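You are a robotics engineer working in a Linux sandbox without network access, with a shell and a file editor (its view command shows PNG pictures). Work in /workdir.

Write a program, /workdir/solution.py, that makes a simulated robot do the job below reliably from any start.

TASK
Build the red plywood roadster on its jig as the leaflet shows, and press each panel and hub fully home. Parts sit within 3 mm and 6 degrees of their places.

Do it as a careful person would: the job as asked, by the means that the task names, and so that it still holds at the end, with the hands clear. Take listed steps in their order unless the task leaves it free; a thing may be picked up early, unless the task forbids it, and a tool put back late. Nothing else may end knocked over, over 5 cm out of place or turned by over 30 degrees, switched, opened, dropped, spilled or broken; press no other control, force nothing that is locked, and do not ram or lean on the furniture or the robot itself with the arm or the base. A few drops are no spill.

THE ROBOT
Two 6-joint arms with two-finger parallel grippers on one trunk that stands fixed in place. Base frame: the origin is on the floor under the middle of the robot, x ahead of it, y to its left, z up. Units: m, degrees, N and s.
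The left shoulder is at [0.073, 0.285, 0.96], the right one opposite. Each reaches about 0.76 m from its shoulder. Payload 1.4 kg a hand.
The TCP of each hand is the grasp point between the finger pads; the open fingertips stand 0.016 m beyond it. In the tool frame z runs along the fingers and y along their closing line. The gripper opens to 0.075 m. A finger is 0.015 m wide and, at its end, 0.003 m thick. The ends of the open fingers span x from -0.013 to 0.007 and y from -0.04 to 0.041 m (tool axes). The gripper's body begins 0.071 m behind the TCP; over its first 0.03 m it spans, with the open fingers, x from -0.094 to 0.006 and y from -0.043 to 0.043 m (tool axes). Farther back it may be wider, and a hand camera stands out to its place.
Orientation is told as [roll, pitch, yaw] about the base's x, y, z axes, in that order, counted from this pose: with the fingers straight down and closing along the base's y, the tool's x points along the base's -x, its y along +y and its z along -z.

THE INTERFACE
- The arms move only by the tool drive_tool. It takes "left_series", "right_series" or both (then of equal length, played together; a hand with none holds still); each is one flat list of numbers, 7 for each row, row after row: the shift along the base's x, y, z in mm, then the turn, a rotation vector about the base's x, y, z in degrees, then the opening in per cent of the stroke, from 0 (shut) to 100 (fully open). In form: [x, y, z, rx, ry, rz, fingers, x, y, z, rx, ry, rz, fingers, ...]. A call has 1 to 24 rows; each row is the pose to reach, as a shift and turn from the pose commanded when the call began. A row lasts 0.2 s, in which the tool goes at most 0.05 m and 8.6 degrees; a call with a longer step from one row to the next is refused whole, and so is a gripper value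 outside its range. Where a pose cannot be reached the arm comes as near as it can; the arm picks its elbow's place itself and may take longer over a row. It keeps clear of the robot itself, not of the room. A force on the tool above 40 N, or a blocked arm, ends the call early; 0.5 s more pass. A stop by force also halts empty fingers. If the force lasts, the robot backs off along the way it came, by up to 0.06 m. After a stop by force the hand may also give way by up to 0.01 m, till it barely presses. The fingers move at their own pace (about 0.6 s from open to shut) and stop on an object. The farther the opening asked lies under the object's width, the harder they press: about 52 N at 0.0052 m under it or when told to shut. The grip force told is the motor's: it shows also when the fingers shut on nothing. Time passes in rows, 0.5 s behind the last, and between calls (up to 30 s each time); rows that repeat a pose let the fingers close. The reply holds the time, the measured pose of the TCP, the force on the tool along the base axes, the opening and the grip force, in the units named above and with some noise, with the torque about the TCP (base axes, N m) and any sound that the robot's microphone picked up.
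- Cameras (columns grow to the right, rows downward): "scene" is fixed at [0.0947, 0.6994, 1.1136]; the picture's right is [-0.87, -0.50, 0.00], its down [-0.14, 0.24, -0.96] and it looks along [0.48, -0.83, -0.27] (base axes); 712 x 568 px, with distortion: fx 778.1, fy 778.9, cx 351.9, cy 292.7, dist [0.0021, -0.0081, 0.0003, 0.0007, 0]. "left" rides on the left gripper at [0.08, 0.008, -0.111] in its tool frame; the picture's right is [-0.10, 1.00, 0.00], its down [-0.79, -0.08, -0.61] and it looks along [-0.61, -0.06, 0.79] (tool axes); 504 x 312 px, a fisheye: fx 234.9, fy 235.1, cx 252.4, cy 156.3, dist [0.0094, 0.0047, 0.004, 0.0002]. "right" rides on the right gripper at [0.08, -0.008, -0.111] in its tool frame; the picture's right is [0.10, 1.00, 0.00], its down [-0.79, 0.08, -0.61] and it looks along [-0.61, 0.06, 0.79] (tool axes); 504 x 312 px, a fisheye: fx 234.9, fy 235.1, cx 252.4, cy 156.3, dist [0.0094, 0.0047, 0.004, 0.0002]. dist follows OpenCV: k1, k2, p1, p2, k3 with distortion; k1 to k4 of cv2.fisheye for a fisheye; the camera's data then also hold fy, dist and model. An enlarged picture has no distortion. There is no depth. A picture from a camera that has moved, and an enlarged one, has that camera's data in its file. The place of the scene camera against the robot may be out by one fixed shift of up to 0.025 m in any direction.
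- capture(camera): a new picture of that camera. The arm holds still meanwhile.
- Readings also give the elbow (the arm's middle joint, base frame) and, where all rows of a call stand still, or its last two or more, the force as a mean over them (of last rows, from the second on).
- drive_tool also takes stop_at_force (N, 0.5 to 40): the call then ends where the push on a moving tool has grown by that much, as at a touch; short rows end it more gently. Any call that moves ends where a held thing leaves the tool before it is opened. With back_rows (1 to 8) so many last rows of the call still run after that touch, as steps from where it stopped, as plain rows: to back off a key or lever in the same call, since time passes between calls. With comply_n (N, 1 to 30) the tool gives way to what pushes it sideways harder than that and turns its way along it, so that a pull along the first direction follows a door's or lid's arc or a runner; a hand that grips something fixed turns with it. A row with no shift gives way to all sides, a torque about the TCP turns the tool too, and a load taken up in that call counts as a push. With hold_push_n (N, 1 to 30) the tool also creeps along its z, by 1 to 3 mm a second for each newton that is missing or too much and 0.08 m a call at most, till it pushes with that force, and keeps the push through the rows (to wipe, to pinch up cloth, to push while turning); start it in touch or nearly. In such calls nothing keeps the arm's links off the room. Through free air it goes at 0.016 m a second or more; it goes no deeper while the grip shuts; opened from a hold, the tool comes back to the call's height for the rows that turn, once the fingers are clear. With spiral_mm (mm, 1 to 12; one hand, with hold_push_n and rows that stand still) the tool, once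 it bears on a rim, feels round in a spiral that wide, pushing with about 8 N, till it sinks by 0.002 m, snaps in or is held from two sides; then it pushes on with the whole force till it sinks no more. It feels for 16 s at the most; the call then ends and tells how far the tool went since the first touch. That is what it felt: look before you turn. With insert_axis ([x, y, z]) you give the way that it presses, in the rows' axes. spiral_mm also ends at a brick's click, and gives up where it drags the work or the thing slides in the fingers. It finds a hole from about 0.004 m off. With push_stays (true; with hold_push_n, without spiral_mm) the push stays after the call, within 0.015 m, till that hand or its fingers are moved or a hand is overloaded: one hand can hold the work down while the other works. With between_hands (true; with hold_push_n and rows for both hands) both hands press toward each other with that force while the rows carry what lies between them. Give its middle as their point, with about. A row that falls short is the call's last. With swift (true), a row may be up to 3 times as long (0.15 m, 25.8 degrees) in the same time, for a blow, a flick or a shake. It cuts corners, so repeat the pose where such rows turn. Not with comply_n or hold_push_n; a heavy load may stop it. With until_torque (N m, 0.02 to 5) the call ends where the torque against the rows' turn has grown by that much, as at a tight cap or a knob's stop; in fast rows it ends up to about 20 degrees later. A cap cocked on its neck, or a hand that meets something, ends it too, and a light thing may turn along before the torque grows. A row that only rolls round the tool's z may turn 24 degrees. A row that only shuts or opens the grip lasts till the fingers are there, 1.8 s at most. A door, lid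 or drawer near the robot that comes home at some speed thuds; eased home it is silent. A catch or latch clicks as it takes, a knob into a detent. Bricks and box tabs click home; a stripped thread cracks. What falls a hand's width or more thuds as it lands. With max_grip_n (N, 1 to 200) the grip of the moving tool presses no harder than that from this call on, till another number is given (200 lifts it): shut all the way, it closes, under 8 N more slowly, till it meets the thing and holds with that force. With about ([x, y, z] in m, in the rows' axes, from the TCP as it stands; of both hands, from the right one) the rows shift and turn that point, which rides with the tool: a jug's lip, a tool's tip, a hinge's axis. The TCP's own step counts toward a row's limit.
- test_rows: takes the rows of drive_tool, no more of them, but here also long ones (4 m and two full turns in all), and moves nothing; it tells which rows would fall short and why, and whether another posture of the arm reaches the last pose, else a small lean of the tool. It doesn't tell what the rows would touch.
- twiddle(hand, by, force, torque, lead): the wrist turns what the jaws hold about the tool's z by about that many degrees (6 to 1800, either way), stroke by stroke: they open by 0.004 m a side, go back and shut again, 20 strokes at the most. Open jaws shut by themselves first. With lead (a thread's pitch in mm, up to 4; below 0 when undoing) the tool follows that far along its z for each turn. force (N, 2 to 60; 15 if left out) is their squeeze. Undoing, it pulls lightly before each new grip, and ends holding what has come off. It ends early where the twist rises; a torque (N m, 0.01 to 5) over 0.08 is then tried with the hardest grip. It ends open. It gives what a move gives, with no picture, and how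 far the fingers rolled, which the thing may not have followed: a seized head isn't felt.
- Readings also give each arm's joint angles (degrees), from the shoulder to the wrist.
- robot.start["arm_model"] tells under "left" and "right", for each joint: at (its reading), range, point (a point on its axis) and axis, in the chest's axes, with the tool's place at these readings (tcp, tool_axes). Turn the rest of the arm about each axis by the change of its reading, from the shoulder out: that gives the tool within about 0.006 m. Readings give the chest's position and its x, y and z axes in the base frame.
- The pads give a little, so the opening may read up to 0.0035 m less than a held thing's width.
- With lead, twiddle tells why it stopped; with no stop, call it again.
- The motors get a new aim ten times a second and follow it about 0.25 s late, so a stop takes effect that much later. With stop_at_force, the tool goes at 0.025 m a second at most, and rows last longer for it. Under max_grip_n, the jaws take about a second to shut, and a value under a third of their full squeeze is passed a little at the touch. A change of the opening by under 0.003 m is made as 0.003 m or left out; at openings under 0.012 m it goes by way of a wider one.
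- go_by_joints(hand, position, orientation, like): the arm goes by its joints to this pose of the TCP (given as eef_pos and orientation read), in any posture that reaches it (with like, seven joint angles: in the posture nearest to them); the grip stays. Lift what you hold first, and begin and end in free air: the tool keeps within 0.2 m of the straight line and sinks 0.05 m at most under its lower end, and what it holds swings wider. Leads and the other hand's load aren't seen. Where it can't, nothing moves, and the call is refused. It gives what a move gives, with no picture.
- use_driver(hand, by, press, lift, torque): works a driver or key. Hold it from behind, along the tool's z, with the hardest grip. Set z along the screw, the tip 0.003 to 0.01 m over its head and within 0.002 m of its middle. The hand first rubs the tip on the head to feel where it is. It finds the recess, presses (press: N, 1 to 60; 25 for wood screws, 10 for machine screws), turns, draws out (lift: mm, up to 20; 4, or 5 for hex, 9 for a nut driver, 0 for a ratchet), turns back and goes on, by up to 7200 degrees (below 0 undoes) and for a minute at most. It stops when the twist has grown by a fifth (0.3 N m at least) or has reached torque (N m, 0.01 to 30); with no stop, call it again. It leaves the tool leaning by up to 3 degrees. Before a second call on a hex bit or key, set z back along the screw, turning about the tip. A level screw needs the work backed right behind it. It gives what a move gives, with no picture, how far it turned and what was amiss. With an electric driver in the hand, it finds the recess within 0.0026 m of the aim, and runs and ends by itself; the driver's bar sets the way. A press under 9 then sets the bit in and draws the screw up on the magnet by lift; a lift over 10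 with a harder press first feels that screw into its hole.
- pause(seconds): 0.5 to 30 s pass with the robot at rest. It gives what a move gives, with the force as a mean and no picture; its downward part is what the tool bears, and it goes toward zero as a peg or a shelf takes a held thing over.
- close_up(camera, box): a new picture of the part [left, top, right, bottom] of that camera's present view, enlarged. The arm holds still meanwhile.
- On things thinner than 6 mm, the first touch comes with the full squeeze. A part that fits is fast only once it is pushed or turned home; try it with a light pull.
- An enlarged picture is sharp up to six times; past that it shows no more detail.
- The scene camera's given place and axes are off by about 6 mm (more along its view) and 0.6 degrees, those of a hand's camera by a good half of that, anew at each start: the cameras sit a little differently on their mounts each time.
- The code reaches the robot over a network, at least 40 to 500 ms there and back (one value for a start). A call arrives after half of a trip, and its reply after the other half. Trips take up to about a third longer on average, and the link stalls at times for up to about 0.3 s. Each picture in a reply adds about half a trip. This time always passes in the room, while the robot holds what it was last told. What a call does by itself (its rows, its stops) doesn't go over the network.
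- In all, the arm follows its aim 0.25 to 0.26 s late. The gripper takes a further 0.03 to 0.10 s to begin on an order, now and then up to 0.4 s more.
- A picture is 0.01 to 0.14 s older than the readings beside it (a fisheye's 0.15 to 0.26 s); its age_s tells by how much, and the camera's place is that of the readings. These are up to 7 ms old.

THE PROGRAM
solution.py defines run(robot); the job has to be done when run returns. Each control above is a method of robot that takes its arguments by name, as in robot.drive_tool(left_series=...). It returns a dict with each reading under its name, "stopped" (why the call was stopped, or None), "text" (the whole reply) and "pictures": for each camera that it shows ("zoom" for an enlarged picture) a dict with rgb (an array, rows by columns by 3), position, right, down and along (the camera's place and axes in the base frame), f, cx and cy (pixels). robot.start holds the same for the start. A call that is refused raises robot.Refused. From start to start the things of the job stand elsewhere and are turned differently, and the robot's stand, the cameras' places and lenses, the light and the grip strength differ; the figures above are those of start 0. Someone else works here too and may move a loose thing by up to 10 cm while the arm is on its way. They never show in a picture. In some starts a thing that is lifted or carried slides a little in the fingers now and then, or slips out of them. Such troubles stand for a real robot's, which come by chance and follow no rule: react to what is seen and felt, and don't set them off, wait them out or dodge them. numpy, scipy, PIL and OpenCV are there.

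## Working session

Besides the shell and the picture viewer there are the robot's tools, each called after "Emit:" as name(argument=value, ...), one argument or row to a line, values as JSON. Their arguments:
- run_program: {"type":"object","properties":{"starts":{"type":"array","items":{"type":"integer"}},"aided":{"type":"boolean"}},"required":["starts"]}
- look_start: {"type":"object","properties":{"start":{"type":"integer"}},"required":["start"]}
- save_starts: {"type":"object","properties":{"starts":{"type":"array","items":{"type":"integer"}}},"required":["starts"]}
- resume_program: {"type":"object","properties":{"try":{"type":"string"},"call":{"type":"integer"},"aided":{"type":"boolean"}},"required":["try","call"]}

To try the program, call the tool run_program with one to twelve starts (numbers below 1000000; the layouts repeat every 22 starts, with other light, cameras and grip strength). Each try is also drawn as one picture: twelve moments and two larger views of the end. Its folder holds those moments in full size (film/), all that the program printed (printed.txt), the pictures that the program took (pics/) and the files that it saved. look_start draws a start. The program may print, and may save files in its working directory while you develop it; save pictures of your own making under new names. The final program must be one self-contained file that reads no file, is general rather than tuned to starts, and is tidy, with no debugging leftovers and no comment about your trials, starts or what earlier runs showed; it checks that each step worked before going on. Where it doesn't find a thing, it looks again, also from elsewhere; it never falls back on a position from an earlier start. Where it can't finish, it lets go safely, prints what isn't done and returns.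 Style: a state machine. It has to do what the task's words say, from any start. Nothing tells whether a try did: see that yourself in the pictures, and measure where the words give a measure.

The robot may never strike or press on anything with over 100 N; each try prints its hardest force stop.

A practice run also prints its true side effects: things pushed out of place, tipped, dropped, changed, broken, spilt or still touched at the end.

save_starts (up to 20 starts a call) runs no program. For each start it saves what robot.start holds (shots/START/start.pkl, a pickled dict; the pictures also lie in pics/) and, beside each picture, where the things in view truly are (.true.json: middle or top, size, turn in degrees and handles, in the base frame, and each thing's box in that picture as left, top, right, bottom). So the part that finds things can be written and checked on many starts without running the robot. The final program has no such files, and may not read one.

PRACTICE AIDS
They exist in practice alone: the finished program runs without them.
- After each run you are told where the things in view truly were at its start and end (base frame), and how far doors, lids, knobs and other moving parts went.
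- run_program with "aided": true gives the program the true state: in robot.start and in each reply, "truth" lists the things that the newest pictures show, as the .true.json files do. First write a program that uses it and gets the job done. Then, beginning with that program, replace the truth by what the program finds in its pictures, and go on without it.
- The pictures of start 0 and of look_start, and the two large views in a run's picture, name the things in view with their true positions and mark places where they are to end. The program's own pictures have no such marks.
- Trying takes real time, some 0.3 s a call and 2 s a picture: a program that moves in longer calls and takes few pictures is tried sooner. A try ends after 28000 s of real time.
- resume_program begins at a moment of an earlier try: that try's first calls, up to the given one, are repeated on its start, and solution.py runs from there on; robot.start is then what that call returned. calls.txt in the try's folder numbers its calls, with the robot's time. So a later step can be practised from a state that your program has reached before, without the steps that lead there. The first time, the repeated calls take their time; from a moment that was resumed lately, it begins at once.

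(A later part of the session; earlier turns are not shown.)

Emit:
run_program(
  starts=[0,3,5,10,13,17],
  aided=true,
)

```text
start 0: the program ran to its end; ended at 1080 s after 754 calls; force stops 0; side effects: big wall on the floor; picture: runs/039_start0/film.png
truly, at the start (base frame, m): black road wheel middle [0.416, -0.23, 0.775], turned -89.0 degrees; black road wheel middle [0.417, -0.32, 0.775], turned -89.0 degrees; black road wheel middle [0.458, -0.229, 0.775], turned -89.0 degrees; black road wheel middle [0.459, -0.319, 0.775], turned -89.0 degrees; red body side middle [0.579, 0.184, 0.767], turned -164.0 degrees; red body side middle [0.619, 0.196, 0.767], turned -164.0 degrees; black radiator middle [0.416, 0.25, 0.775], turned -98.0 degrees; red tailboard middle [0.403, 0.151, 0.775], turned -98.0 degrees; pale cross wall middle [0.454, 0.244, 0.775], turned -98.0 degrees; pale cross wall middle [0.44, 0.145, 0.775], turned -98.0 degrees; big windscreen middle [0.491, 0.189, 0.791], turned -98.0 degrees; striped engine cover middle [0.678, -0.229, 0.757], turned -111.0 degrees; red rear deck middle [0.543, -0.265, 0.757], turned -67.0 degrees; pale hub middle [0.374, -0.186, 0.76], turned 91.0 degrees; pale hub middle [0.374, -0.246, 0.76], turned 91.0 degrees; pale hub middle [0.375, -0.306, 0.76], turned 91.0 degrees
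truly, at the end (base frame, m): black road wheel middle [0.375, -0.206, 0.769], turned -117.0 degrees; black road wheel middle [0.635, -0.128, 0.743], turned -30.0 degrees; black road wheel middle [0.458, -0.23, 0.775], turned -89.0 degrees; black road wheel middle [0.499, -0.208, 0.751], turned -60.0 degrees; red body side middle [0.58, 0.188, 0.767], turned -164.0 degrees; red body side middle [0.62, 0.201, 0.767], turned -164.0 degrees; black radiator middle [0.379, 0.086, 0.754], turned -28.0 degrees; red tailboard middle [0.419, 0.14, 0.775], turned -92.0 degrees; pale cross wall middle [0.501, 0.028, 0.77], turned -92.0 degrees; pale cross wall middle [0.232, 1.211, 0.003], turned -124.0 degrees; big windscreen middle [0.531, 0.164, 0.755], turned -105.0 degrees; striped engine cover middle [0.551, -0.214, 0.755], turned 14.0 degrees; red rear deck middle [0.547, -0.288, 0.743], turned -66.0 degrees; pale hub middle [0.372, -0.186, 0.76], turned -88.0 degrees; pale hub middle [0.418, -0.028, 0.769], turned 22.0 degrees; pale hub middle [0.424, -0.271, 0.759], turned 22.0 degrees
calls 754 real 926 sim 1080.2

start 3: the program ran to its end; ended at 883 s after 606 calls; force stops 0; side effects: none; picture: runs/039_start3/film.png
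truly, at the start (base frame, m): black road wheel middle [0.39, -0.28, 0.775], turned -100.0 degrees; black road wheel middle [0.375, -0.368, 0.775], turned -100.0 degrees; black road wheel middle [0.432, -0.286, 0.775], turned -100.0 degrees; black road wheel middle [0.417, -0.375, 0.775], turned -100.0 degrees; red body side middle [0.539, 0.185, 0.767], turned -154.0 degrees; red body side middle [0.577, 0.204, 0.767], turned -154.0 degrees; black radiator middle [0.352, 0.206, 0.775], turned -100.0 degrees; red tailboard middle [0.335, 0.108, 0.775], turned -100.0 degrees; pale cross wall middle [0.39, 0.2, 0.775], turned -100.0 degrees; pale cross wall middle [0.372, 0.101, 0.775], turned -100.0 degrees; big windscreen middle [0.425, 0.143, 0.791], turned -100.0 degrees; striped engine cover middle [0.523, -0.329, 0.757], turned -109.0 degrees; red rear deck middle [0.607, -0.444, 0.757], turned -116.0 degrees; pale hub middle [0.356, -0.228, 0.76], turned 80.0 degrees; pale hub middle [0.346, -0.287, 0.76], turned 80.0 degrees; pale hub middle [0.336, -0.347, 0.76], turned 80.0 degrees
truly, at the end (base frame, m): black road wheel middle [0.416, -0.283, 0.759], turned -93.0 degrees; black road wheel middle [0.408, -0.356, 0.782], turned -98.0 degrees; black road wheel middle [0.485, -0.216, 0.747], turned -129.0 degrees; black road wheel middle [0.418, -0.376, 0.775], turned -101.0 degrees; red body side middle [0.536, 0.088, 0.743], turned -145.0 degrees; red body side middle [0.51, -0.073, 0.794], turned 0.0 degrees; black radiator middle [0.413, 0.061, 0.761], turned -96.0 degrees; red tailboard middle [0.513, -0.024, 0.77], turned -90.0 degrees; pale cross wall middle [0.39, 0.199, 0.775], turned -101.0 degrees; pale cross wall middle [0.448, -0.004,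 0.743], turned -104.0 degrees; big windscreen middle [0.491, 0.071, 0.748], turned -100.0 degrees; striped engine cover middle [0.449, -0.171, 0.743], turned -90.0 degrees; red rear deck middle [0.616, -0.344, 0.743], turned -109.0 degrees; pale hub middle [0.356, -0.192, 0.743], turned -65.0 degrees; pale hub middle [0.372, -0.29, 0.759], turned -8.0 degrees; pale hub middle [0.396, -0.326, 0.759], turned 78.0 degrees
calls 606 real 667 sim 883.1

start 5: the program ran to its end; ended at 927 s after 647 calls; force stops 0; side effects: big tail on the floor; picture: runs/039_start5/film.png
truly, at the start (base frame, m): black road wheel middle [0.428, -0.239, 0.775], turned -95.0 degrees; black road wheel middle [0.419, -0.329, 0.775], turned -95.0 degrees; black road wheel middle [0.47, -0.243, 0.775], turned -95.0 degrees; black road wheel middle [0.461, -0.333, 0.775], turned -95.0 degrees; red body side middle [0.569, 0.106, 0.767], turned -167.0 degrees; red body side middle [0.61, 0.115, 0.767], turned -167.0 degrees; black radiator middle [0.373, 0.203, 0.775], turned -89.0 degrees; red tailboard middle [0.375, 0.103, 0.775], turned -89.0 degrees; pale cross wall middle [0.411, 0.204, 0.775], turned -89.0 degrees; pale cross wall middle [0.413, 0.104, 0.775], turned -89.0 degrees; big windscreen middle [0.457, 0.155, 0.791], turned -89.0 degrees; striped engine cover middle [0.569, -0.245, 0.757], turned -83.0 degrees; red rear deck middle [0.585, -0.448, 0.757], turned -89.0 degrees; pale hub middle [0.39, -0.191, 0.76], turned 85.0 degrees; pale hub middle [0.385, -0.25, 0.76], turned 85.0 degrees; pale hub middle [0.379, -0.31, 0.76], turned 85.0 degrees
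truly, at the end (base frame, m): black road wheel middle [0.5, -0.145, 0.773], turned -97.0 degrees; black road wheel middle [0.604, -0.187, 0.743], turned -169.0 degrees; black road wheel middle [0.473, -0.243, 0.775], turned -96.0 degrees; black road wheel middle [0.469, -0.151, 0.774], turned 7.0 degrees; red body side middle [0.56, 0.108, 0.778], turned -167.0 degrees; red body side middle [0.575, -0.044, 0.743], turned -98.0 degrees; black radiator middle [0.396, 0.125, 0.786], turned -89.0 degrees; pale cross wall middle [0.411, 0.203, 0.775], turned -89.0 degrees; pale cross wall middle [0.487, 0.061, 0.753], turned -90.0 degrees; big windscreen middle [0.491, 0.151, 0.75], turned -88.0 degrees; striped engine cover middle [0.523, -0.194, 0.754], turned 45.0 degrees; red rear deck middle [0.619, -0.318, 0.743], turned -88.0 degrees; pale hub middle [0.373, -0.153, 0.743], turned -56.0 degrees; pale hub middle [0.454, -0.134, 0.77], turned -41.0 degrees; pale hub middle [0.407, -0.309, 0.759], turned -14.0 degrees; pale hub middle [0.74, -0.072, 0.753], turned 38.0 degrees
calls 647 real 698 sim 927.2

start 10: the program ran to its end; ended at 840 s after 1354 calls; force stops 0; side effects: big side is still touched; picture: runs/039_start10/film.png
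truly, at the start (base frame, m): black road wheel middle [0.443, -0.158, 0.775], turned -100.0 degrees; black road wheel middle [0.427, -0.247, 0.775], turned -100.0 degrees; black road wheel middle [0.484, -0.165, 0.775], turned -100.0 degrees; black road wheel middle [0.469, -0.254, 0.775], turned -100.0 degrees; red body side middle [0.563, 0.318, 0.767], turned 165.0 degrees; red body side middle [0.604, 0.307, 0.767], turned 165.0 degrees; black radiator middle [0.384, 0.232, 0.775], turned -84.0 degrees; red tailboard middle [0.393, 0.132, 0.775], turned -84.0 degrees; pale cross wall middle [0.421, 0.236, 0.775], turned -84.0 degrees; pale cross wall middle [0.431, 0.136, 0.775], turned -84.0 degrees; big windscreen middle [0.471, 0.19, 0.791], turned -84.0 degrees; striped engine cover middle [0.687, -0.154, 0.757], turned -100.0 degrees; red rear deck middle [0.576, -0.241, 0.757], turned -65.0 degrees; pale hub middle [0.409, -0.107, 0.76], turned 80.0 degrees; pale hub middle [0.399, -0.166, 0.76], turned 80.0 degrees; pale hub middle [0.388, -0.225, 0.76], turned 80.0 degrees
truly, at the end (base frame, m): black road wheel middle [0.541, -0.122, 0.743], turned -63.0 degrees; black road wheel middle [0.624, -0.177, 0.743], turned -105.0 degrees; black road wheel middle [0.487, -0.166, 0.775], turned -99.0 degrees; black road wheel middle [0.731, -0.078, 0.747], turned 101.0 degrees; red body side middle [0.531, 0.292, 0.758], turned 164.0 degrees; red body side middle [0.384, 0.309, 1.195], turned -177.0 degrees; black radiator middle [0.384, 0.23, 0.778], turned -84.0 degrees; red tailboard middle [0.549, 0.089, 0.752], turned -124.0 degrees; pale cross wall middle [0.422, 0.236, 0.775], turned -85.0 degrees; pale cross wall middle [0.513, 0.094, 0.755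], turned -100.0 degrees; big windscreen middle [0.531, 0.152, 0.757], turned -93.0 degrees; striped engine cover middle [0.687, -0.16, 0.757], turned -94.0 degrees; red rear deck middle [0.677, -0.105, 0.743], turned 85.0 degrees; pale hub middle [0.469, -0.061, 0.743], turned 38.0 degrees; pale hub middle [0.504, -0.075, 0.753], turned 58.0 degrees; pale hub middle [0.417, -0.049, 0.743], turned -15.0 degrees
calls 1354 real 833 sim 832.0

start 13: the program ran to its end; ended at 1229 s after 1011 calls; force stops 0; side effects: big side on the floor; big radiator on the floor; big hub on the floor; big side is still touched; picture: runs/039_start13/film.png
truly, at the start (base frame, m): black road wheel middle [0.431, -0.069, 0.775], turned -83.0 degrees; black road wheel middle [0.442, -0.159, 0.775], turned -83.0 degrees; black road wheel middle [0.473, -0.064, 0.775], turned -83.0 degrees; black road wheel middle [0.484, -0.153, 0.775], turned -83.0 degrees; red body side middle [0.639, 0.381, 0.767], turned 176.0 degrees; red body side middle [0.681, 0.377, 0.767], turned 176.0 degrees; black radiator middle [0.409, 0.381, 0.775], turned -91.0 degrees; red tailboard middle [0.408, 0.281, 0.775], turned -91.0 degrees; pale cross wall middle [0.447, 0.381, 0.775], turned -91.0 degrees; pale cross wall middle [0.446, 0.281, 0.775], turned -91.0 degrees; big windscreen middle [0.491, 0.33, 0.791], turned -91.0 degrees; striped engine cover middle [0.654, -0.019, 0.757], turned -124.0 degrees; red rear deck middle [0.61, -0.114, 0.757], turned -87.0 degrees; pale hub middle [0.384, -0.03, 0.76], turned 97.0 degrees; pale hub middle [0.391, -0.089, 0.76], turned 97.0 degrees; pale hub middle [0.399, -0.149, 0.76], turned 97.0 degrees
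truly, at the end (base frame, m): black road wheel middle [0.436, -0.082, 0.775], turned -86.0 degrees; black road wheel middle [0.616, 0.031, 0.743], turned 178.0 degrees; black road wheel middle [0.478, -0.078, 0.775], turned -86.0 degrees; black road wheel middle [0.485, -0.169, 0.775], turned -86.0 degrees; red body side middle [0.373, 0.352, 0.977], turned -180.0 degrees; red body side middle [-0.133, 0.547, 0.003], turned -68.0 degrees; black radiator middle [0.27, 0.107, 0.003], turned -93.0 degrees; red tailboard middle [0.417, 0.279, 0.787], turned -91.0 degrees; pale cross wall middle [0.559, 0.167, 0.775], turned -93.0 degrees; pale cross wall middle [0.445, 0.28, 0.775], turned -91.0 degrees; big windscreen middle [0.579, 0.325, 0.752], turned -150.0 degrees; striped engine cover middle [0.555, -0.002, 0.743], turned -122.0 degrees; red rear deck middle [0.6, -0.087, 0.757], turned -134.0 degrees; pale hub middle [0.408, -0.063, 0.769], turned -106.0 degrees; pale hub middle [0.475, -0.119, 0.759], turned 28.0 degrees; wall holder middle [0.446, 0.33, 0.749], turned -91.0 degrees
calls 1011 real 1127 sim 1204.3

start 17: the program ran to its end; ended at 1197 s after 630 calls; force stops 0; side effects: none; picture: runs/039_start17/film.png
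truly, at the start (base frame, m): black road wheel middle [0.382, -0.181, 0.775], turned -81.0 degrees; black road wheel middle [0.395, -0.27, 0.775], turned -81.0 degrees; black road wheel middle [0.423, -0.175, 0.775], turned -81.0 degrees; black road wheel middle [0.437, -0.264, 0.775], turned -81.0 degrees; red body side middle [0.534, 0.301, 0.767], turned -159.0 degrees; red body side middle [0.573, 0.316, 0.767], turned -159.0 degrees; black radiator middle [0.34, 0.416, 0.775], turned -99.0 degrees; red tailboard middle [0.325, 0.317, 0.775], turned -99.0 degrees; pale cross wall middle [0.378, 0.41, 0.775], turned -99.0 degrees; pale cross wall middle [0.362, 0.311, 0.775], turned -99.0 degrees; big windscreen middle [0.414, 0.354, 0.791], turned -99.0 degrees; striped engine cover middle [0.558, -0.13, 0.757], turned -58.0 degrees; red rear deck middle [0.528, -0.312, 0.757], turned -76.0 degrees; pale hub middle [0.333, -0.143, 0.76], turned 99.0 degrees; pale hub middle [0.342, -0.203, 0.76], turned 99.0 degrees; pale hub middle [0.351, -0.262, 0.76], turned 99.0 degrees
truly, at the end (base frame, m): 
calls 630 real 825 sim 1196.4
```

```bash
cd /workdir; ls runs/039_start*/drop*.pkl | wc -l; du -sh runs/039*; for r in runs/039_start*; do echo $r; grep -c "dropped on purpose" $r/log.txt; grep "EXP" $r/log.txt | grep -v "on purpose" | cut -c1-120 | head -8; done; echo; grep -l "left the tool" runs/0[0-3]*/log.txt runs/0[0-3]*/printed.txt 2>/dev/null | grep -v 039_; df -h /workdir | tail -1
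```

```text
71
327M	runs/039_start0
63M	runs/039_start10
344M	runs/039_start13
375M	runs/039_start17
367M	runs/039_start3
371M	runs/039_start5
runs/039_start0
1
[64 86s] EXP the wheel has slipped out of the fingers
[201 131s] EXP2 the right arm finds no free way
[247 210s] EXP the fingers missed the hub
[249 212s] EXP2 the right arm stopped: time: 281.8
[327 313s] EXP the fingers missed the rear deck
[370 402s] EXP the fingers missed the side
[415 474s] EXP the wheel has slipped out of the fingers
[449 549s] EXP the fingers missed the hub
runs/039_start10
3
[62 111s] EXP the hub has slipped out of the fingers
[114 124s] EXP2 the left arm finds no free way
[140 153s] EXP the wheel has slipped out of the fingers
[188 164s] EXP2 the left arm finds no free way
[217 215s] EXP the side has slipped out of the fingers
[312 240s] EXP2 the left arm finds no free way
[333 262s] EXP the engine cover has slipped out of the fingers
[383 272s] EXP2 the left arm finds no free way
runs/039_start13
3
[151 258s] EXP the fingers missed the wheel
[235 381s] EXP the engine cover has slipped out of the fingers
[277 421s] EXP the radiator has slipped out of the fingers
[351 538s] EXP the hub has slipped out of the fingers
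[387 578s] EXP the wheel has slipped out of the fingers
[426 614s] EXP the left arm stopped: stopped in row 6 (left hand): the held thing left the tool; the commanded pose is n
[470 658s] EXP the wall has slipped out of the fingers
[506 707s] EXP the hub has slipped out of the fingers
runs/039_start17
0
[83 131s] EXP the wheel has slipped out of the fingers
[119 186s] EXP the hub has slipped out of the fingers
[155 231s] EXP the wall has slipped out of the fingers
[190 272s] EXP the rear deck has slipped out of the fingers
[226 319s] EXP the side has slipped out of the fingers
[262 360s] EXP the wheel has slipped out of the fingers
[298 416s] EXP the hub has slipped out of the fingers
[337 457s] EXP the tailboard has slipped out of the fingers
runs/039_start3
1
[60 103s] EXP the hub has slipped out of the fingers
[99 144s] EXP the wheel has slipped out of the fingers
[142 190s] EXP the side has slipped out of the fingers
[177 223s] EXP the engine cover has slipped out of the fingers
[215 262s] EXP the radiator has slipped out of the fingers
[254 318s] EXP the hub has slipped out of the fingers
[291 363s] EXP the wheel has slipped out of the fingers
[329 398s] EXP the windscreen has slipped out of the fingers
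runs/039_start5
0
[59 95s] EXP the hub has slipped out of the fingers
[99 139s] EXP the wheel has slipped out of the fingers
[140 184s] EXP the side has slipped out of the fingers
[184 228s] EXP the engine cover has slipped out of the fingers
[226 265s] EXP the radiator has slipped out of the fingers
[282 334s] EXP the hub has slipped out of the fingers
[320 372s] EXP the wheel has slipped out of the fingers
[363 413s] EXP the windscreen has slipped out of the fingers

runs/014_start0/log.txt
runs/028_start3/log.txt
runs/037_start14/log.txt
runs/014_start0/printed.txt
runs/028_start3/printed.txt
runs/037_start14/printed.txt
/dev/vda        252G  9.8G   72G  12% /
```

```bash
cd /workdir; cat src/20_solids.py | sed -n 1,248p; cat dev/lib.py dev/ed.py
```

```text
# ------------------------------------------------------------------------------------------------------------ solids

(NOTHING, TABLE, PALE, BURNT, BEECH, RED, BLACK, WHITE, YELLOW, ORANGE, LEATHER, METAL, HAND) = range(13)
COLOURS = np.array([(0, 0, 0), (62, 155, 160), (228, 208, 160), (112, 72, 42), (172, 128, 80), (178, 52, 42),
                    (66, 58, 58), (232, 230, 220), (235, 195, 55), (225, 130, 45), (112, 66, 54), (190, 190, 190),
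                    (66, 66, 66)], float)


def arc(u, v, radius, start, end, count):
    angles = np.radians(np.linspace(start, end, count))
    return list(zip(u + radius * np.cos(angles), v + radius * np.sin(angles)))


def circle(u, v, radius, count=24):
    return arc(u, v, radius, 0, 360, count + 1)[:-1]


def rectangle(u0, u1, v0, v1):
    return [(u0, v0), (u1, v0), (u1, v1), (u0, v1)]


def mirrored(half):
    """An outline from its right half, given from the bottom up."""
    return list(half) + [(-u, v) for u, v in half[::-1] if u]


def wound(points, sense):
    ring = np.array(points, float)
    after = np.roll(ring, -1, axis=0)
    area = np.sum(ring[:, 0] * after[:, 1] - ring[:, 1] * after[:, 0])
    return ring if area * sense > 0 else ring[::-1]


class Slab:
    """A flat cut-out: an outline with holes in the u-v plane of its frame, and prints on both faces."""

    def __init__(self, outline, holes=(), prints=(), thickness=6.0, face=PALE, rim=BURNT, pose=None, sharp=True):
        self.pose = np.eye(4) if pose is None else pose
        self.half, self.face, self.rim, self.sharp = thickness / 2, face, rim, sharp
        self.rings = [wound(outline, 1)] + [wound(hole, -1) for hole in holes]
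        self.prints = [(wound(ring, 1), colour) for ring, colour in prints]
        self.starts = np.vstack(self.rings)
        self.runs = np.vstack([np.roll(ring, -1, axis=0) - ring for ring in self.rings])
        self.normals = unit(self.runs[:, ::-1] * (1, -1))
        self.low = np.r_[self.starts.min(0), -self.half]
        self.high = np.r_[self.starts.max(0), self.half]
        self.scale = min(20.0, 1000 / np.sqrt(np.prod((self.high - self.low)[:2])))
        self.map = self.painted()

    def painted(self):
        width, height = ((self.high - self.low)[:2] * self.scale).astype(int) + 2
        picture = np.zeros((height, width), np.uint8)
        layers = [(self.rings[0], self.face)] + self.prints + [(ring, NOTHING) for ring in self.rings[1:]]
        for ring, colour in layers:
            corners = np.round((ring - self.low[:2]) * self.scale * 16).astype(np.int32)
            cv2.fillPoly(picture, [corners], int(colour), shift=4)
        return picture

    def colour_at(self, points):
        cells = np.round((points - self.low[:2]) * self.scale).astype(int)
        inside = (cells >= 0).all(1) & (cells < self.map.shape[::-1]).all(1)
        colours = np.zeros(len(points), np.uint8)
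        colours[inside] = self.map[cells[inside, 1], cells[inside, 0]]
        return colours

    def hit(self, origin, rays, limit):
        """Which rays meet the slab nearer than their limit, with depth, colour and normal there."""
        rays = np.where(np.abs(rays) < 1e-9, 1e-9, rays)
        first, second = (self.low - origin) / rays, (self.high - origin) / rays
        enter, leave = np.minimum(first, second).max(1), np.maximum(first, second).min(1)
        chosen = np.flatnonzero((enter <= leave) & (leave > 0) & (enter < limit))
        rays = rays[chosen]
        depth, colour, normal = np.full(len(chosen), np.inf), np.zeros(len(chosen), np.uint8), np.zeros_like(rays)
        if len(chosen) and abs(origin[2]) > self.half:
            reach = (np.sign(origin[2]) * self.half - origin[2]) / rays[:, 2]
            colour = self.colour_at(origin[:2] + reach[:, None] * rays[:, :2])
            depth[colour > 0] = reach[colour > 0]
            normal[:, 2] = np.sign(origin[2])
        rest = np.flatnonzero(colour == 0)
        facing = np.flatnonzero(np.sum((origin[:2] - self.starts) * self.normals, 1) > 0)
        if len(rest) and len(facing):
            to, run, ray = self.starts[facing] - origin[:2], self.runs[facing], rays[rest, None]
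            cross = ray[..., 0] * run[:, 1] - ray[..., 1] * run[:, 0] + 1e-12
            reach = (to[:, 0] * run[:, 1] - to[:, 1] * run[:, 0]) / cross
            along = (to[:, 0] * ray[..., 1] - to[:, 1] * ray[..., 0]) / cross
            missed = (along < 0) | (along > 1) | (reach <= 0) | (np.abs(origin[2] + reach * ray[..., 2]) > self.half)
            reach[missed] = np.inf
            depth[rest], colour[rest] = reach.min(1), self.rim
            normal[rest] = np.c_[self.normals[facing[reach.argmin(1)]], np.zeros(len(rest))]
        nearer = depth < limit[chosen]
        return chosen[nearer], depth[nearer], colour[nearer], normal[nearer]

    def lines(self):
        """The edges that can show in a picture, as pairs of points in the frame of the body."""
        pairs = []
        for ring in self.rings + [ring for ring, _ in self.prints]:
            for w in (-self.half, self.half):
                corners = np.c_[ring, np.full(len(ring), w)]
                pairs += zip(corners, np.roll(corners, -1, axis=0))
        for ring in self.rings:
            runs = unit(np.roll(ring, -1, axis=0) - ring)
            for corner in ring[np.sum(runs * np.roll(runs, 1, axis=0), 1) < 0.87]:
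                pairs.append((np.r_[corner, -self.half], np.r_[corner, self.half]))
        return apply(self.pose, pairs)

    def distance(self, points, within):
        """How far the nearest of some points, in the frame of the body, lies outside the slab, up to a limit."""
        points = apply(inverse(self.pose), points)
        points = points[np.maximum(self.low - points, points - self.high).max(1) < max(within, 0)]
        if not len(points):
            return within
        to = points[:, None, :2] - self.starts
        share = np.clip(np.sum(to * self.runs, 2) / np.sum(self.runs ** 2, 1), 0, 1)
        across = norm(to - share[..., None] * self.runs).min(1)
        across[self.colour_at(points[:, :2]) > 0] *= -1
        above = np.abs(points[:, 2]) - self.half
        outside = np.hypot(np.maximum(across, 0), np.maximum(above, 0))
        return min(within, (outside + np.minimum(np.maximum(across, above), 0)).min())


class Taper:
    """A solid between two level rectangles, each given as x0, x1, y0, y1, z."""

    def __init__(self, first, second, colour, sharp=False):
        self.pose, self.face, self.sharp = np.eye(4), colour, sharp
        self.corners = np.array([[(u, v, level[4]) for u, v in rectangle(*level[:4])] for level in (first, second)])
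        lower, upper = self.corners
        faces = [lower, upper] + [np.array([lower[k - 1], lower[k], upper[k], upper[k - 1]]) for k in range(4)]
        normals = unit(np.array([np.cross(face[2] - face[0], face[3] - face[1]) for face in faces], float))
        middles = np.mean(faces, 1)
        self.normals = normals * np.sign(np.sum(normals * (middles - middles.mean(0)), 1))[:, None]
        self.heights = np.sum(self.normals * middles, 1)

    def hit(self, origin, rays, limit):
        rate = rays @ self.normals.T + 1e-12
        reach = (self.heights - self.normals @ origin) / rate
        enter = np.where(rate < 0, reach, -np.inf)
        depth = enter.max(1)
        chosen = np.flatnonzero((depth <= np.where(rate > 0, reach, np.inf).min(1)) & (depth > 0) & (depth < limit))
        return chosen, depth[chosen], self.face, self.normals[enter[chosen].argmax(1)]

    def lines(self):
        lower, upper = self.corners
        return np.array([(ring[k - 1], ring[k]) for ring in (lower, upper) for k in range(4)] + list(zip(lower, upper)))

    def distance(self, points, within):
        return min(within, (points @ self.normals.T - self.heights).max(1).min())


def block(x0, x1, y0, y1, z0, z1, colour):
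    return Taper((x0, x1, y0, y1, z0), (x0, x1, y0, y1, z1), colour)


class Shape:
    """Slabs joined rigidly, with points along their edges."""

    def __init__(self, *slabs):
        self.slabs = slabs
        points, tangents, sharp, probes = [], [], [], []
        for slab in slabs:
            for start, end in slab.lines():
                probes.append(np.linspace(start, end, 2 + int(norm(end - start) / 4)))
                count = max(1, int(norm(end - start) / (1.0 if slab.sharp else 3.0)))
                points.append(start + (np.arange(count)[:, None] + 0.5) / count * (end - start))
                tangents += [unit(end - start)] * count
                sharp += [slab.sharp] * count
        order = np.random.default_rng(0).permutation(len(sharp))
        self.points, self.tangents = np.vstack(points)[order], np.array(tangents)[order]
        self.sharp, probes = np.array(sharp)[order], np.vstack(probes)
        self.probes = probes[np.unique(probes // 2, axis=0, return_index=True)[1]]
        self.middle = (self.points.min(0) + self.points.max(0)) / 2
        self.radius, self.extent = norm(self.points - self.middle).max() + 1, self.points.max(0) - self.middle


class Body:
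    """A shape at a pose, which is counted from its carrier if it has one."""

    def __init__(self, name, shape, local=None, carrier=None):
        self.name, self.shape, self.carrier = name, shape, carrier
        self.local = self.usual = np.eye(4) if local is None else local

    @property
    def pose(self):
        return self.local if self.carrier is None else self.carrier.pose @ self.local

    @pose.setter
    def pose(self, pose):
        self.local = pose if self.carrier is None else inverse(self.carrier.pose) @ pose

    @property
    def middle(self):
        return apply(self.pose, self.shape.middle)

    def attach(self, carrier):
        pose = self.pose
        self.carrier = carrier
        self.pose = pose

    def effect(self, pivot):
        """How an error along and about the body's own axes moves it, as a motion about the pivot."""
        axes, lever = self.pose[:3, :3], pivot - self.pose[:3, 3]
        return np.block([[axes, np.radians(np.cross(axes.T, lever).T)], [0 * axes, axes]])

    def correct(self, error):
        self.local = self.local @ shift(error[:3]) @ turn(error[3:])

    @property
    def probes(self):
        return apply(self.pose, self.shape.probes)

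    def distance(self, points, within):
        """How far the nearest of the points lies outside the body, up to a limit."""
        local = apply(inverse(self.pose), points)
        local = local[(np.abs(local - self.shape.middle) < self.shape.extent + within).all(1)]
        return min(slab.distance(local, within) for slab in self.shape.slabs) if len(local) else within


def clearance(bodies, others, within=10.0):
    """The least gap between two groups of bodies, up to a limit."""
    for other in others:
        near = [body for body in bodies
                if norm(body.middle - other.middle) < body.shape.radius + other.shape.radius + within]
        if near and within > 0:
            within = other.distance(np.vstack([body.probes for body in near]), within)
            within = min(body.distance(other.probes, within) for body in near) if other.name != "table" else within
    return within


def cast(bodies, origin, rays):
    """Depth, material, normal and body number of the first thing on each ray."""
    depth, colour = np.full(len(rays), np.inf), np.zeros(len(rays), np.uint8)
    normal, owner = np.zeros_like(rays), np.full(len(rays), -1)
    for number, body in enumerate(bodies):
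        to = body.middle - origin
        near = np.flatnonzero(norm(np.cross(rays, to)) < body.shape.radius)
        for slab in body.shape.slabs if len(near) else ():
            pose = body.pose @ slab.pose
            hit, reach, material, facing = slab.hit(apply(inverse(pose), origin), rays[near] @ pose[:3, :3],
                                                    depth[near])
            hit = near[hit]
            depth[hit], colour[hit], normal[hit], owner[hit] = reach, material, facing @ pose[:3, :3].T, number
    return depth, colour, normal, owner


def shaded(colour, normal):
    return COLOURS[colour] * (0.66 + 0.34 * normal[:, 2:])


# loads the src files for offline work
import sys,json,os,glob,pickle,time
sys.path.insert(0,'/workdir/dev')
from mont import mont
UPTO=os.environ.get('UPTO','99')
for _f in sorted(glob.glob('/workdir/src/*.py')):
    if os.path.basename(_f)[:2]<=UPTO: exec(compile(open(_f).read(),_f,'exec'))
np.set_printoptions(precision=2,suppress=True,linewidth=170)
def ld(f):
    c=json.load(open(f[:-4]+'.json'))
    for k in ('position','right','down','along'): c[k]=np.array(c[k])
    c['rgb']=cv2.imread(f)[:,:,::-1].copy();return c
def campose(c):
    U,_,Vt=np.linalg.svd(np.array([c['right'],c['down'],c['along']]).T)
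    T=np.eye(4);T[:3,:3]=U@Vt;T[:3,3]=np.array(c['position'])*1000;return T
def mkview(f,cam=None):
    c=ld(f);v=View(c,cam or Body('cam',None,campose(c)));v.raw=c['rgb'];return v
def overlay(view,scene,bodies,sc=2,col=(0,255,255),raw=None):
    im=cv2.resize(np.ascontiguousarray((view.raw if raw is None else raw)[:,:,::-1]).astype('u1'),None,fx=sc,fy=sc,interpolation=cv2.INTER_CUBIC)
    o=view.camera.pose[:3,3]
    if not bodies: return im
    pts=np.vstack([apply(b.pose,b.shape.points) for b in bodies]);px=view.project(pts);k=view.shows(px,0)
    pts,px=pts[k],px[k];k=cast(scene,o,unit(pts-o))[0]>norm(pts-o)-.4
    for u,v in px[k]: cv2.circle(im,(int(((u+.5)*sc-.5)*16),int(((v+.5)*sc-.5)*16)),9,col,-1,cv2.LINE_AA,4)
    return im
def truth(s):
    th={}
    for cam in ('scene','left','right'):
        for t in json.load(open(f'/workdir/shots/{s}/pics/000_{cam}.true.json'))['things']: th[(t['name'],tuple(t['centre']))]=t
    return list(th.values())
def racks(s):
    th=truth(s);g=lambda n:[t for t in th if n in t['name']];c=lambda n:np.mean([t['centre'] for t in g(n)],0)*1000
    o={}
    o['side rack']=shift(*c('body side')[:2],740)@turn([0,0,g('body side')[0]['yaw']+180])
    o['panel rack']=shift(*c('cross wall')[:2],740)@turn([0,0,g('cross wall')[0]['yaw']+90])
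    o['wheel rack']=shift(*c('road wheel')[:2],740)@turn([0,0,g('road wheel')[0]['yaw']+90])@shift(-21,0,0)
    o['engine cover']=shift(c('engine'))@turn([0,0,g('engine')[0]['yaw']+90])
    o['rear deck']=shift(c('rear deck'))@turn([0,0,g('rear deck')[0]['yaw']+90])
    return o

class _U(pickle.Unpickler):
    def persistent_load(s,p): return None if p[0] in ('robot','none') else SHAPES[p[1]] if p[0]=='shape' else globals()[p[1]]
def ck(f): return _U(open(f,'rb')).load()
def sub(f,a,b,n=1):
    f='/workdir/src/'+[x for x in __import__('os').listdir('/workdir/src') if x.startswith(str(f))][0] if isinstance(f,int) else f
    s=open(f).read(); assert a in s,(f,a); open(f,'w').write(s.replace(a,b,n))
def between(f,a,b,new):
    f='/workdir/src/'+[x for x in __import__('os').listdir('/workdir/src') if x.startswith(str(f))][0] if isinstance(f,int) else f
    s=open(f).read(); i=s.index(a); j=s.index(b,i+1) if b else len(s); open(f,'w').write(s[:i]+new+s[j:])
```

```bash
cd /workdir; cat src/40_vision.py
```

```text
# ------------------------------------------------------------------------------------------------------------ vision

def tones(rgb):
    """Brightness and two colour ratios, on a scale that shade and colour cast only shift."""
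    red, green, blue = np.moveaxis(np.log(np.maximum(rgb, 0) + 12.0), -1, 0)
    return np.stack([(red + green + blue) * 0.25, red - green, (blue - green) * 0.8], -1)


def agreement(seen, expected):
    """From 0 to 1: how well a change of tones across an edge agrees with the expected one."""
    seen_size, expected_size = norm(seen) + 1e-6, norm(expected) + 1e-6
    cosine = np.sum(seen * expected, -1) / (seen_size * expected_size)
    ratio = np.minimum(np.minimum(seen_size / expected_size * 1.8, expected_size / seen_size * 2.5), 1)
    return np.clip((cosine - 0.2) / 0.65, 0, 1) * ratio


class View:
    """A picture, with the camera that took it."""

    def __init__(self, picture, camera):
        self.camera = camera
        self.rgb = cv2.GaussianBlur(np.asarray(picture["rgb"], np.float32), (0, 0), 0.7)
        self.size = np.array(self.rgb.shape[1::-1])
        self.focal = np.array([picture["f"], picture.get("fy", picture["f"])])
        self.centre = np.array([picture["cx"], picture["cy"]]) - 0.5
        self.bend = np.r_[np.asarray(picture["dist"])[::-1], 1] if picture.get("model") == "fisheye" else None

    def project(self, points):
        local = apply(inverse(self.camera.pose), points)
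        if self.bend is None:
            return self.centre + self.focal * local[..., :2] / np.maximum(local[..., 2:], 1)
        angle = np.arctan2(norm(local[..., :2]), local[..., 2])[..., None]
        return self.centre + self.focal * unit(local[..., :2]) * angle * np.polyval(self.bend, angle ** 2)

    def rays(self, pixels):
        flat = (pixels - self.centre) / self.focal
        if self.bend is None:
            local = unit(np.c_[flat, np.ones(len(flat))])
        else:
            angle = radius = norm(flat)[:, None]
            for _ in range(5):
                angle = radius / np.polyval(self.bend, np.minimum(angle, 1.4) ** 2)
            local = np.c_[unit(flat) * np.sin(angle), np.cos(angle)]
        return local @ self.camera.pose[:3, :3].T

    def shows(self, pixels, margin=4):
        inside = (pixels > margin).all(-1) & (pixels < self.size - 1 - margin).all(-1)
        return inside if self.bend is None else inside & (norm((pixels - self.centre) / self.focal) < 1.05)

    def sample(self, pixels, picture=None):
        pixels = pixels.astype(np.float32)
        return cv2.remap(self.rgb if picture is None else picture, pixels[..., 0], pixels[..., 1], cv2.INTER_LINEAR,
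                         borderMode=cv2.BORDER_REPLICATE)


class Outline:
    """Points on the edges of some bodies that a view should show, with the change of tones expected across each."""

    def __init__(self, view, scene, bodies, gap=2.0, fine=False, cell=4):
        origin = view.camera.pose[:3, 3]
        kept = [body.shape.sharp | (not fine) for body in bodies]
        points = np.vstack([apply(body.pose, body.shape.points[keep]) for body, keep in zip(bodies, kept)])
        tangents = np.vstack([body.shape.tangents[keep] @ body.pose[:3, :3].T for body, keep in zip(bodies, kept)])
        owners = np.repeat(np.arange(len(bodies)), [keep.sum() for keep in kept])
        pixels = view.project(points)
        chosen = np.flatnonzero(view.shows(pixels))
        rays = points[chosen] - origin
        chosen = chosen[cast(scene, origin, unit(rays))[0] > norm(rays) - 0.4]
        along = view.project(points[chosen] + tangents[chosen]) - pixels[chosen]
        across = unit(along)[:, ::-1] * (1, -1)
        keys = np.c_[pixels[chosen] // cell, np.round(np.arctan2(across[:, 1], across[:, 0]) % np.pi * 1.5)]
        first = np.unique(keys, axis=0, return_index=True)[1]
        chosen, across = chosen[first], across[first]

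        offsets = np.array([-1.25, -0.4, 0.4, 1.25]) * gap
        probes = pixels[chosen, None] + offsets[:, None] * across[:, None]
        _, colour, normal, _ = cast(scene, origin, view.rays(probes.reshape(-1, 2)))
        tone = tones(shaded(colour, normal)).reshape(-1, 4, 3)
        step = tone[:, 2] - tone[:, 1]
        clutter = norm(tone[:, 0] - tone[:, 1]) + norm(tone[:, 3] - tone[:, 2])
        good = (norm(step) > 0.2) & (clutter < 0.5 * norm(step)) & (colour.reshape(-1, 4) != NOTHING).all(1)
        if not any(body.shape.slabs[0].face == HAND for body in bodies):
            good &= (colour.reshape(-1, 4) != HAND).all(1)
        chosen = chosen[good]

        self.view, self.gap = view, gap
        self.points, self.pixels, self.owners = points[chosen], pixels[chosen], owners[chosen]
        self.across, self.step = across[good], step[good]
        self.weights = np.clip(norm(self.step) / 0.7, 0, 1)
        self.slopes = np.stack([view.project(self.points + axis) - self.pixels for axis in (X, Y, Z)], -1)

    def flow(self, pivot):
        """How each point moves in the picture when the bodies shift and turn about the pivot."""
        return np.concatenate([self.slopes, np.radians(np.cross((self.points - pivot)[:, None], self.slopes))], -1)

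    def search(self, reach, count=4):
        """Finds the likeliest edges in the picture within reach of each point: their offsets and agreements."""
        margin = int(np.ceil(self.gap)) + 1
        steps = np.arange(-reach - margin, reach + margin + 1)
        line = self.pixels[:, None] + steps[:, None] * self.across[:, None]
        along = self.across[:, None, ::-1] * (1, -1)
        profile = sum(self.view.sample(line + side * along) for side in (-1, 0, 1)) / 3
        slope = norm(np.gradient(profile, axis=1))
        before, here, after = (slope[:, margin + k:len(steps) - margin + k] for k in (-1, 0, 1))
        tone, span = tones(profile), margin - 1
        seen = tone[:, margin + span:len(steps) - margin + span] - tone[:, margin - span:-margin - span]
        score = agreement(seen, self.step[:, None]) * ((here >= before) & (here > after))
        score *= self.view.shows(line[:, margin:-margin], 2)
        offset = steps[margin:-margin] + np.clip(0.5 * (after - before) / (2 * here - before - after + 1e-6), -1, 1)
        best = np.argsort(-score, axis=1)[:, :count]
        self.offsets, self.scores = np.take_along_axis(offset, best, 1), np.take_along_axis(score, best, 1)
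        return self

    def matches(self, tolerance):
        return (self.scores * np.exp(-0.5 * (self.offsets / tolerance) ** 2)).max(1)


def settle(outlines, pivot, doubt, done, start, widths):
    """The motion that brings outlines onto the edges found, given the doubt about a pose already moved by done."""
    rows = np.vstack([np.einsum("ni,nij->nj", outline.across, outline.flow(pivot)) for outline in outlines])
    offsets, scores, weights = (np.concatenate([getattr(outline, name) for outline in outlines])
                                for name in ("offsets", "scores", "weights"))
    prior, motion = np.linalg.inv(doubt), start
    worth = weights * min(0.3, 25 / weights.sum())
    for width in widths:
        misses = offsets - (rows @ motion)[:, None]
        belief = scores * np.exp(-0.5 * (misses / width) ** 2)
        belief *= (worth / (belief.sum(1) + 0.15) / (0.5 * width) ** 2)[:, None]
        information = rows.T @ (rows * belief.sum(1)[:, None]) + prior
        motion = motion + np.linalg.solve(information, rows.T @ (belief * misses).sum(1) - prior @ (motion + done))
    misses = offsets - (rows @ motion)[:, None]
    quality = np.average((scores * np.exp(-0.5 * (misses / 1.2) ** 2)).max(1), weights=weights)
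    return motion, quality, np.linalg.inv(information)


def first_guesses(outline, pivot, doubt, count):
    """Motions under which a whole outline lies on like edges of the picture, searched as wide as the doubt goes."""
    view, chosen = outline.view, np.random.default_rng(0).permutation(len(outline.pixels))[:260]
    flow, across, weights = outline.flow(pivot)[chosen], outline.across[chosen], outline.weights[chosen]
    mean = flow.mean(0)
    scatter = mean @ doubt @ mean.T
    gain = doubt @ mean.T @ np.linalg.inv(scatter)
    rest = doubt - gain @ mean @ doubt
    draws = np.random.default_rng(1).multivariate_normal(np.zeros(6), rest, 16, check_valid="ignore")
    strain = np.sqrt(np.mean(np.einsum("nij,kj->kni", flow, draws) ** 2))
    reach = 2.6 * np.sqrt(np.diag(scatter)) + 2
    stride = max(1.5, reach.max() / 18)
    draws = np.vstack([np.zeros(6), draws[:int(np.clip(8 * (strain / stride - 0.5), 0, 16))]])
    grid = np.stack(np.meshgrid(*[np.arange(-r, r + stride, stride) for r in reach]), -1).reshape(-1, 2)
    distance = np.einsum("ni,ij,nj->n", grid, np.linalg.inv(scatter + np.eye(2)), grid)
    grid, distance = grid[distance < 9], distance[distance < 9]
    tone, span = tones(cv2.GaussianBlur(view.rgb, (0, 0), 0.45 * stride)), max(1.5, 0.9 * stride)
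    found = []
    for draw in draws:
        pixels = (outline.pixels[chosen] + flow @ draw)[:, None] + grid
        seen = view.sample(pixels + span * across[:, None], tone) - view.sample(pixels - span * across[:, None], tone)
        score = weights @ agreement(seen, outline.step[chosen, None]) / weights.sum() - 0.004 * distance
        for _ in range(3):
            best = score.argmax()
            found.append((score[best], draw + gain @ grid[best]))
            score[norm(grid - grid[best]) < 2.5 * stride] = -1
    found.sort(key=lambda guess: -guess[0])
    return [motion for _, motion in found[:count]], stride


class Fit:
    """How well bodies matched a picture, on how much edge, and the doubt that is left."""

    def __init__(self, quality=0.0, support=0.0, doubt=None):
        self.quality, self.support, self.doubt, self.surprise = quality, support, doubt, 0.0


def align(views, scene, bodies, move, pivot, doubt, guesses=3):
    """Matches bodies to views. move(pose) is to displace the bodies against the cameras by that pose."""

    def outlines(reach, fine):
        found = [Outline(view, scene, bodies, 1.5 if view.bend is not None else 2.0, fine) for view in views]
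        return [outline.search(reach) for outline in found if len(outline.pixels) > 5]

    def refine(done, reach, widths, fine):
        found = outlines(reach, fine)
        if not found:
            return done, Fit()
        motion, quality, left = settle(found, pivot, doubt, done, np.zeros(6), widths)
        move(twist(motion, pivot))
        return done + motion, Fit(quality, sum(outline.weights.sum() for outline in found), left)

    found = outlines(2, False)
    if not found:
        return Fit()
    starts, stride = first_guesses(max(found, key=lambda outline: len(outline.pixels)), pivot, doubt, guesses)
    width = max(2.5, 1.3 * stride)
    trials = []
    for start in starts:
        move(twist(start, pivot))
        done, fit = refine(start, int(2.5 * width), np.geomspace(width, 1.2, 14), False)
        move(inverse(twist(done - start, pivot) @ twist(start, pivot)))
        trials.append((fit.quality - 0.004 * done @ np.linalg.solve(doubt, done), done))
        if fit.quality > 0.72:
            break
    done = max(trials, key=lambda trial: trial[0])[1]
    move(twist(done, pivot))
    done, fit = refine(done, 6, np.geomspace(2.5, 1.0, 10), False)
    done, fit = refine(done, 3, np.geomspace(1.3, 0.8, 6), all(view.bend is None for view in views))
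    fit.surprise = done @ np.linalg.solve(doubt, done)
    return fit
```

```bash
cd /workdir; for r in 014_start0 028_start3 037_start14; do echo == $r; n=$(grep -n "left the tool" runs/$r/log.txt | head -1 | cut -d: -f1); sed -n "$((n-7)),$((n+2))p" runs/$r/log.txt | cut -c1-210; done; echo; grep -n "TROUBLE" runs/037_start22/log.txt | head -5 | cut -c1-200; grep -c "slipped" runs/0[0-3]*/log.txt | grep -v ":0" | grep -v 039
```

```text
== 014_start0
[37 43s] width 5.10 6
[40 49s]   see side F q0.73 s42  [ 0.5 -1.5 -0.2 -0.5 -0.4  0.1] sd [0.2 0.4 0.6 0.3 0.3 0.1] 0.1s
[41 50s]   see side Z q0.64 s103  [ 0.2 -0.5 -0.4 -0.1  0.1  0. ] sd [0.1 0.1 0.2 0.1 0.1 0. ] 0.1s
[41 50s] STATE carry left side t=70
[41 50s] held off plan by [-2.26  0.14  2.08 -0.18  1.27 -0.15]
[41 50s] ['left', 'left'] 1.54
[41 50s] STATE offer left side t=70
[42 52s] !! drive_tool stopped in row 8 (left hand): the held thing left the tool; the commanded pose is now the measured one ['stopped in row 8 (left hand): the held thing left the tool; the commanded pose is 
[42 52s] Traceback (most recent call last):
  File "solution.py", line 1744, in run
== 028_start3
[536 709s]   servo l [ 4.3 -0.9  1.  -0.3 -0.9  0.2] -> [ 1.2 -0.2  0.1 -0.4 -0.3  0.1] n 5
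[536 709s] STATE insert windscreen t=707
[538 711s]   see chassis S q0.85 s1864 m0  [ 0.  0.  0. -0.  0. -0.]
[538 711s]   see windscreen S q0.90 s296 m1  [-1.   0.2 -0.9  0.2  0.1 -0.1]
[539 713s]   see chassis Z q0.93 s603 m0  [ 0.3  0.3  0.2  0.  -0.1  0. ]
[539 713s]   see windscreen Z q0.62 s488 m0  [-0.1  0.  -0.   0.   0.   0. ]
[539 713s]   gate 40 [ 0.5 -0.8 36.2  0.   0.   0. ] [ 4.59 -7.08  0.44]
[541 718s] !! drive_tool stopped in row 4 (left hand): the held thing left the tool; the commanded pose is now the measured one ['stopped in row 4 (left hand): the held thing left the tool; the commanded pose i
[541 718s] Traceback (most recent call last):
  File "solution.py", line 2047, in run
== 037_start14
[1161 1643s] STATE carry front left hub t=1576
[1163 1644s]   see hub S q0.56 s19 m4  [-1.9  0.2 -0.8  2.1 -1.8  1.4]
[1163 1644s]   see hub Z q0.94 s77 m6  [ 0.2 -0.1  0.3 -1.7  1.9 -1.3]
[1163 1644s] held off plan by [ 0.1  -0.59  0.6   0.11  0.49  0.01]
[1163 1644s] ['left', 'left'] 4.80
[1163 1644s] STATE offer front left hub t=1576
[1165 1648s]   travel left 0.00 27.20
[1166 1650s] !! drive_tool stopped in row 8 (left hand): the held thing left the tool; the commanded pose is now the measured one ['heard: thud', 'stopped in row 8 (left hand): the held thing left the tool; the
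[1166 1650s] TROUBLE Setback in offer: the left arm stopped: stopped in row 8 (left hand): the held thing left the tool; the commanded pose is now the measured one
[1166 1650s] STATE recover front left hub t=1582

1183:[950 1336s] TROUBLE Setback in offer: the rear left hub is out of sight
1202:[961 1348s] TROUBLE Setback in offer: the rear left hub is out of sight
1221:[972 1361s] TROUBLE Setback in offer: the rear left hub is out of sight
```

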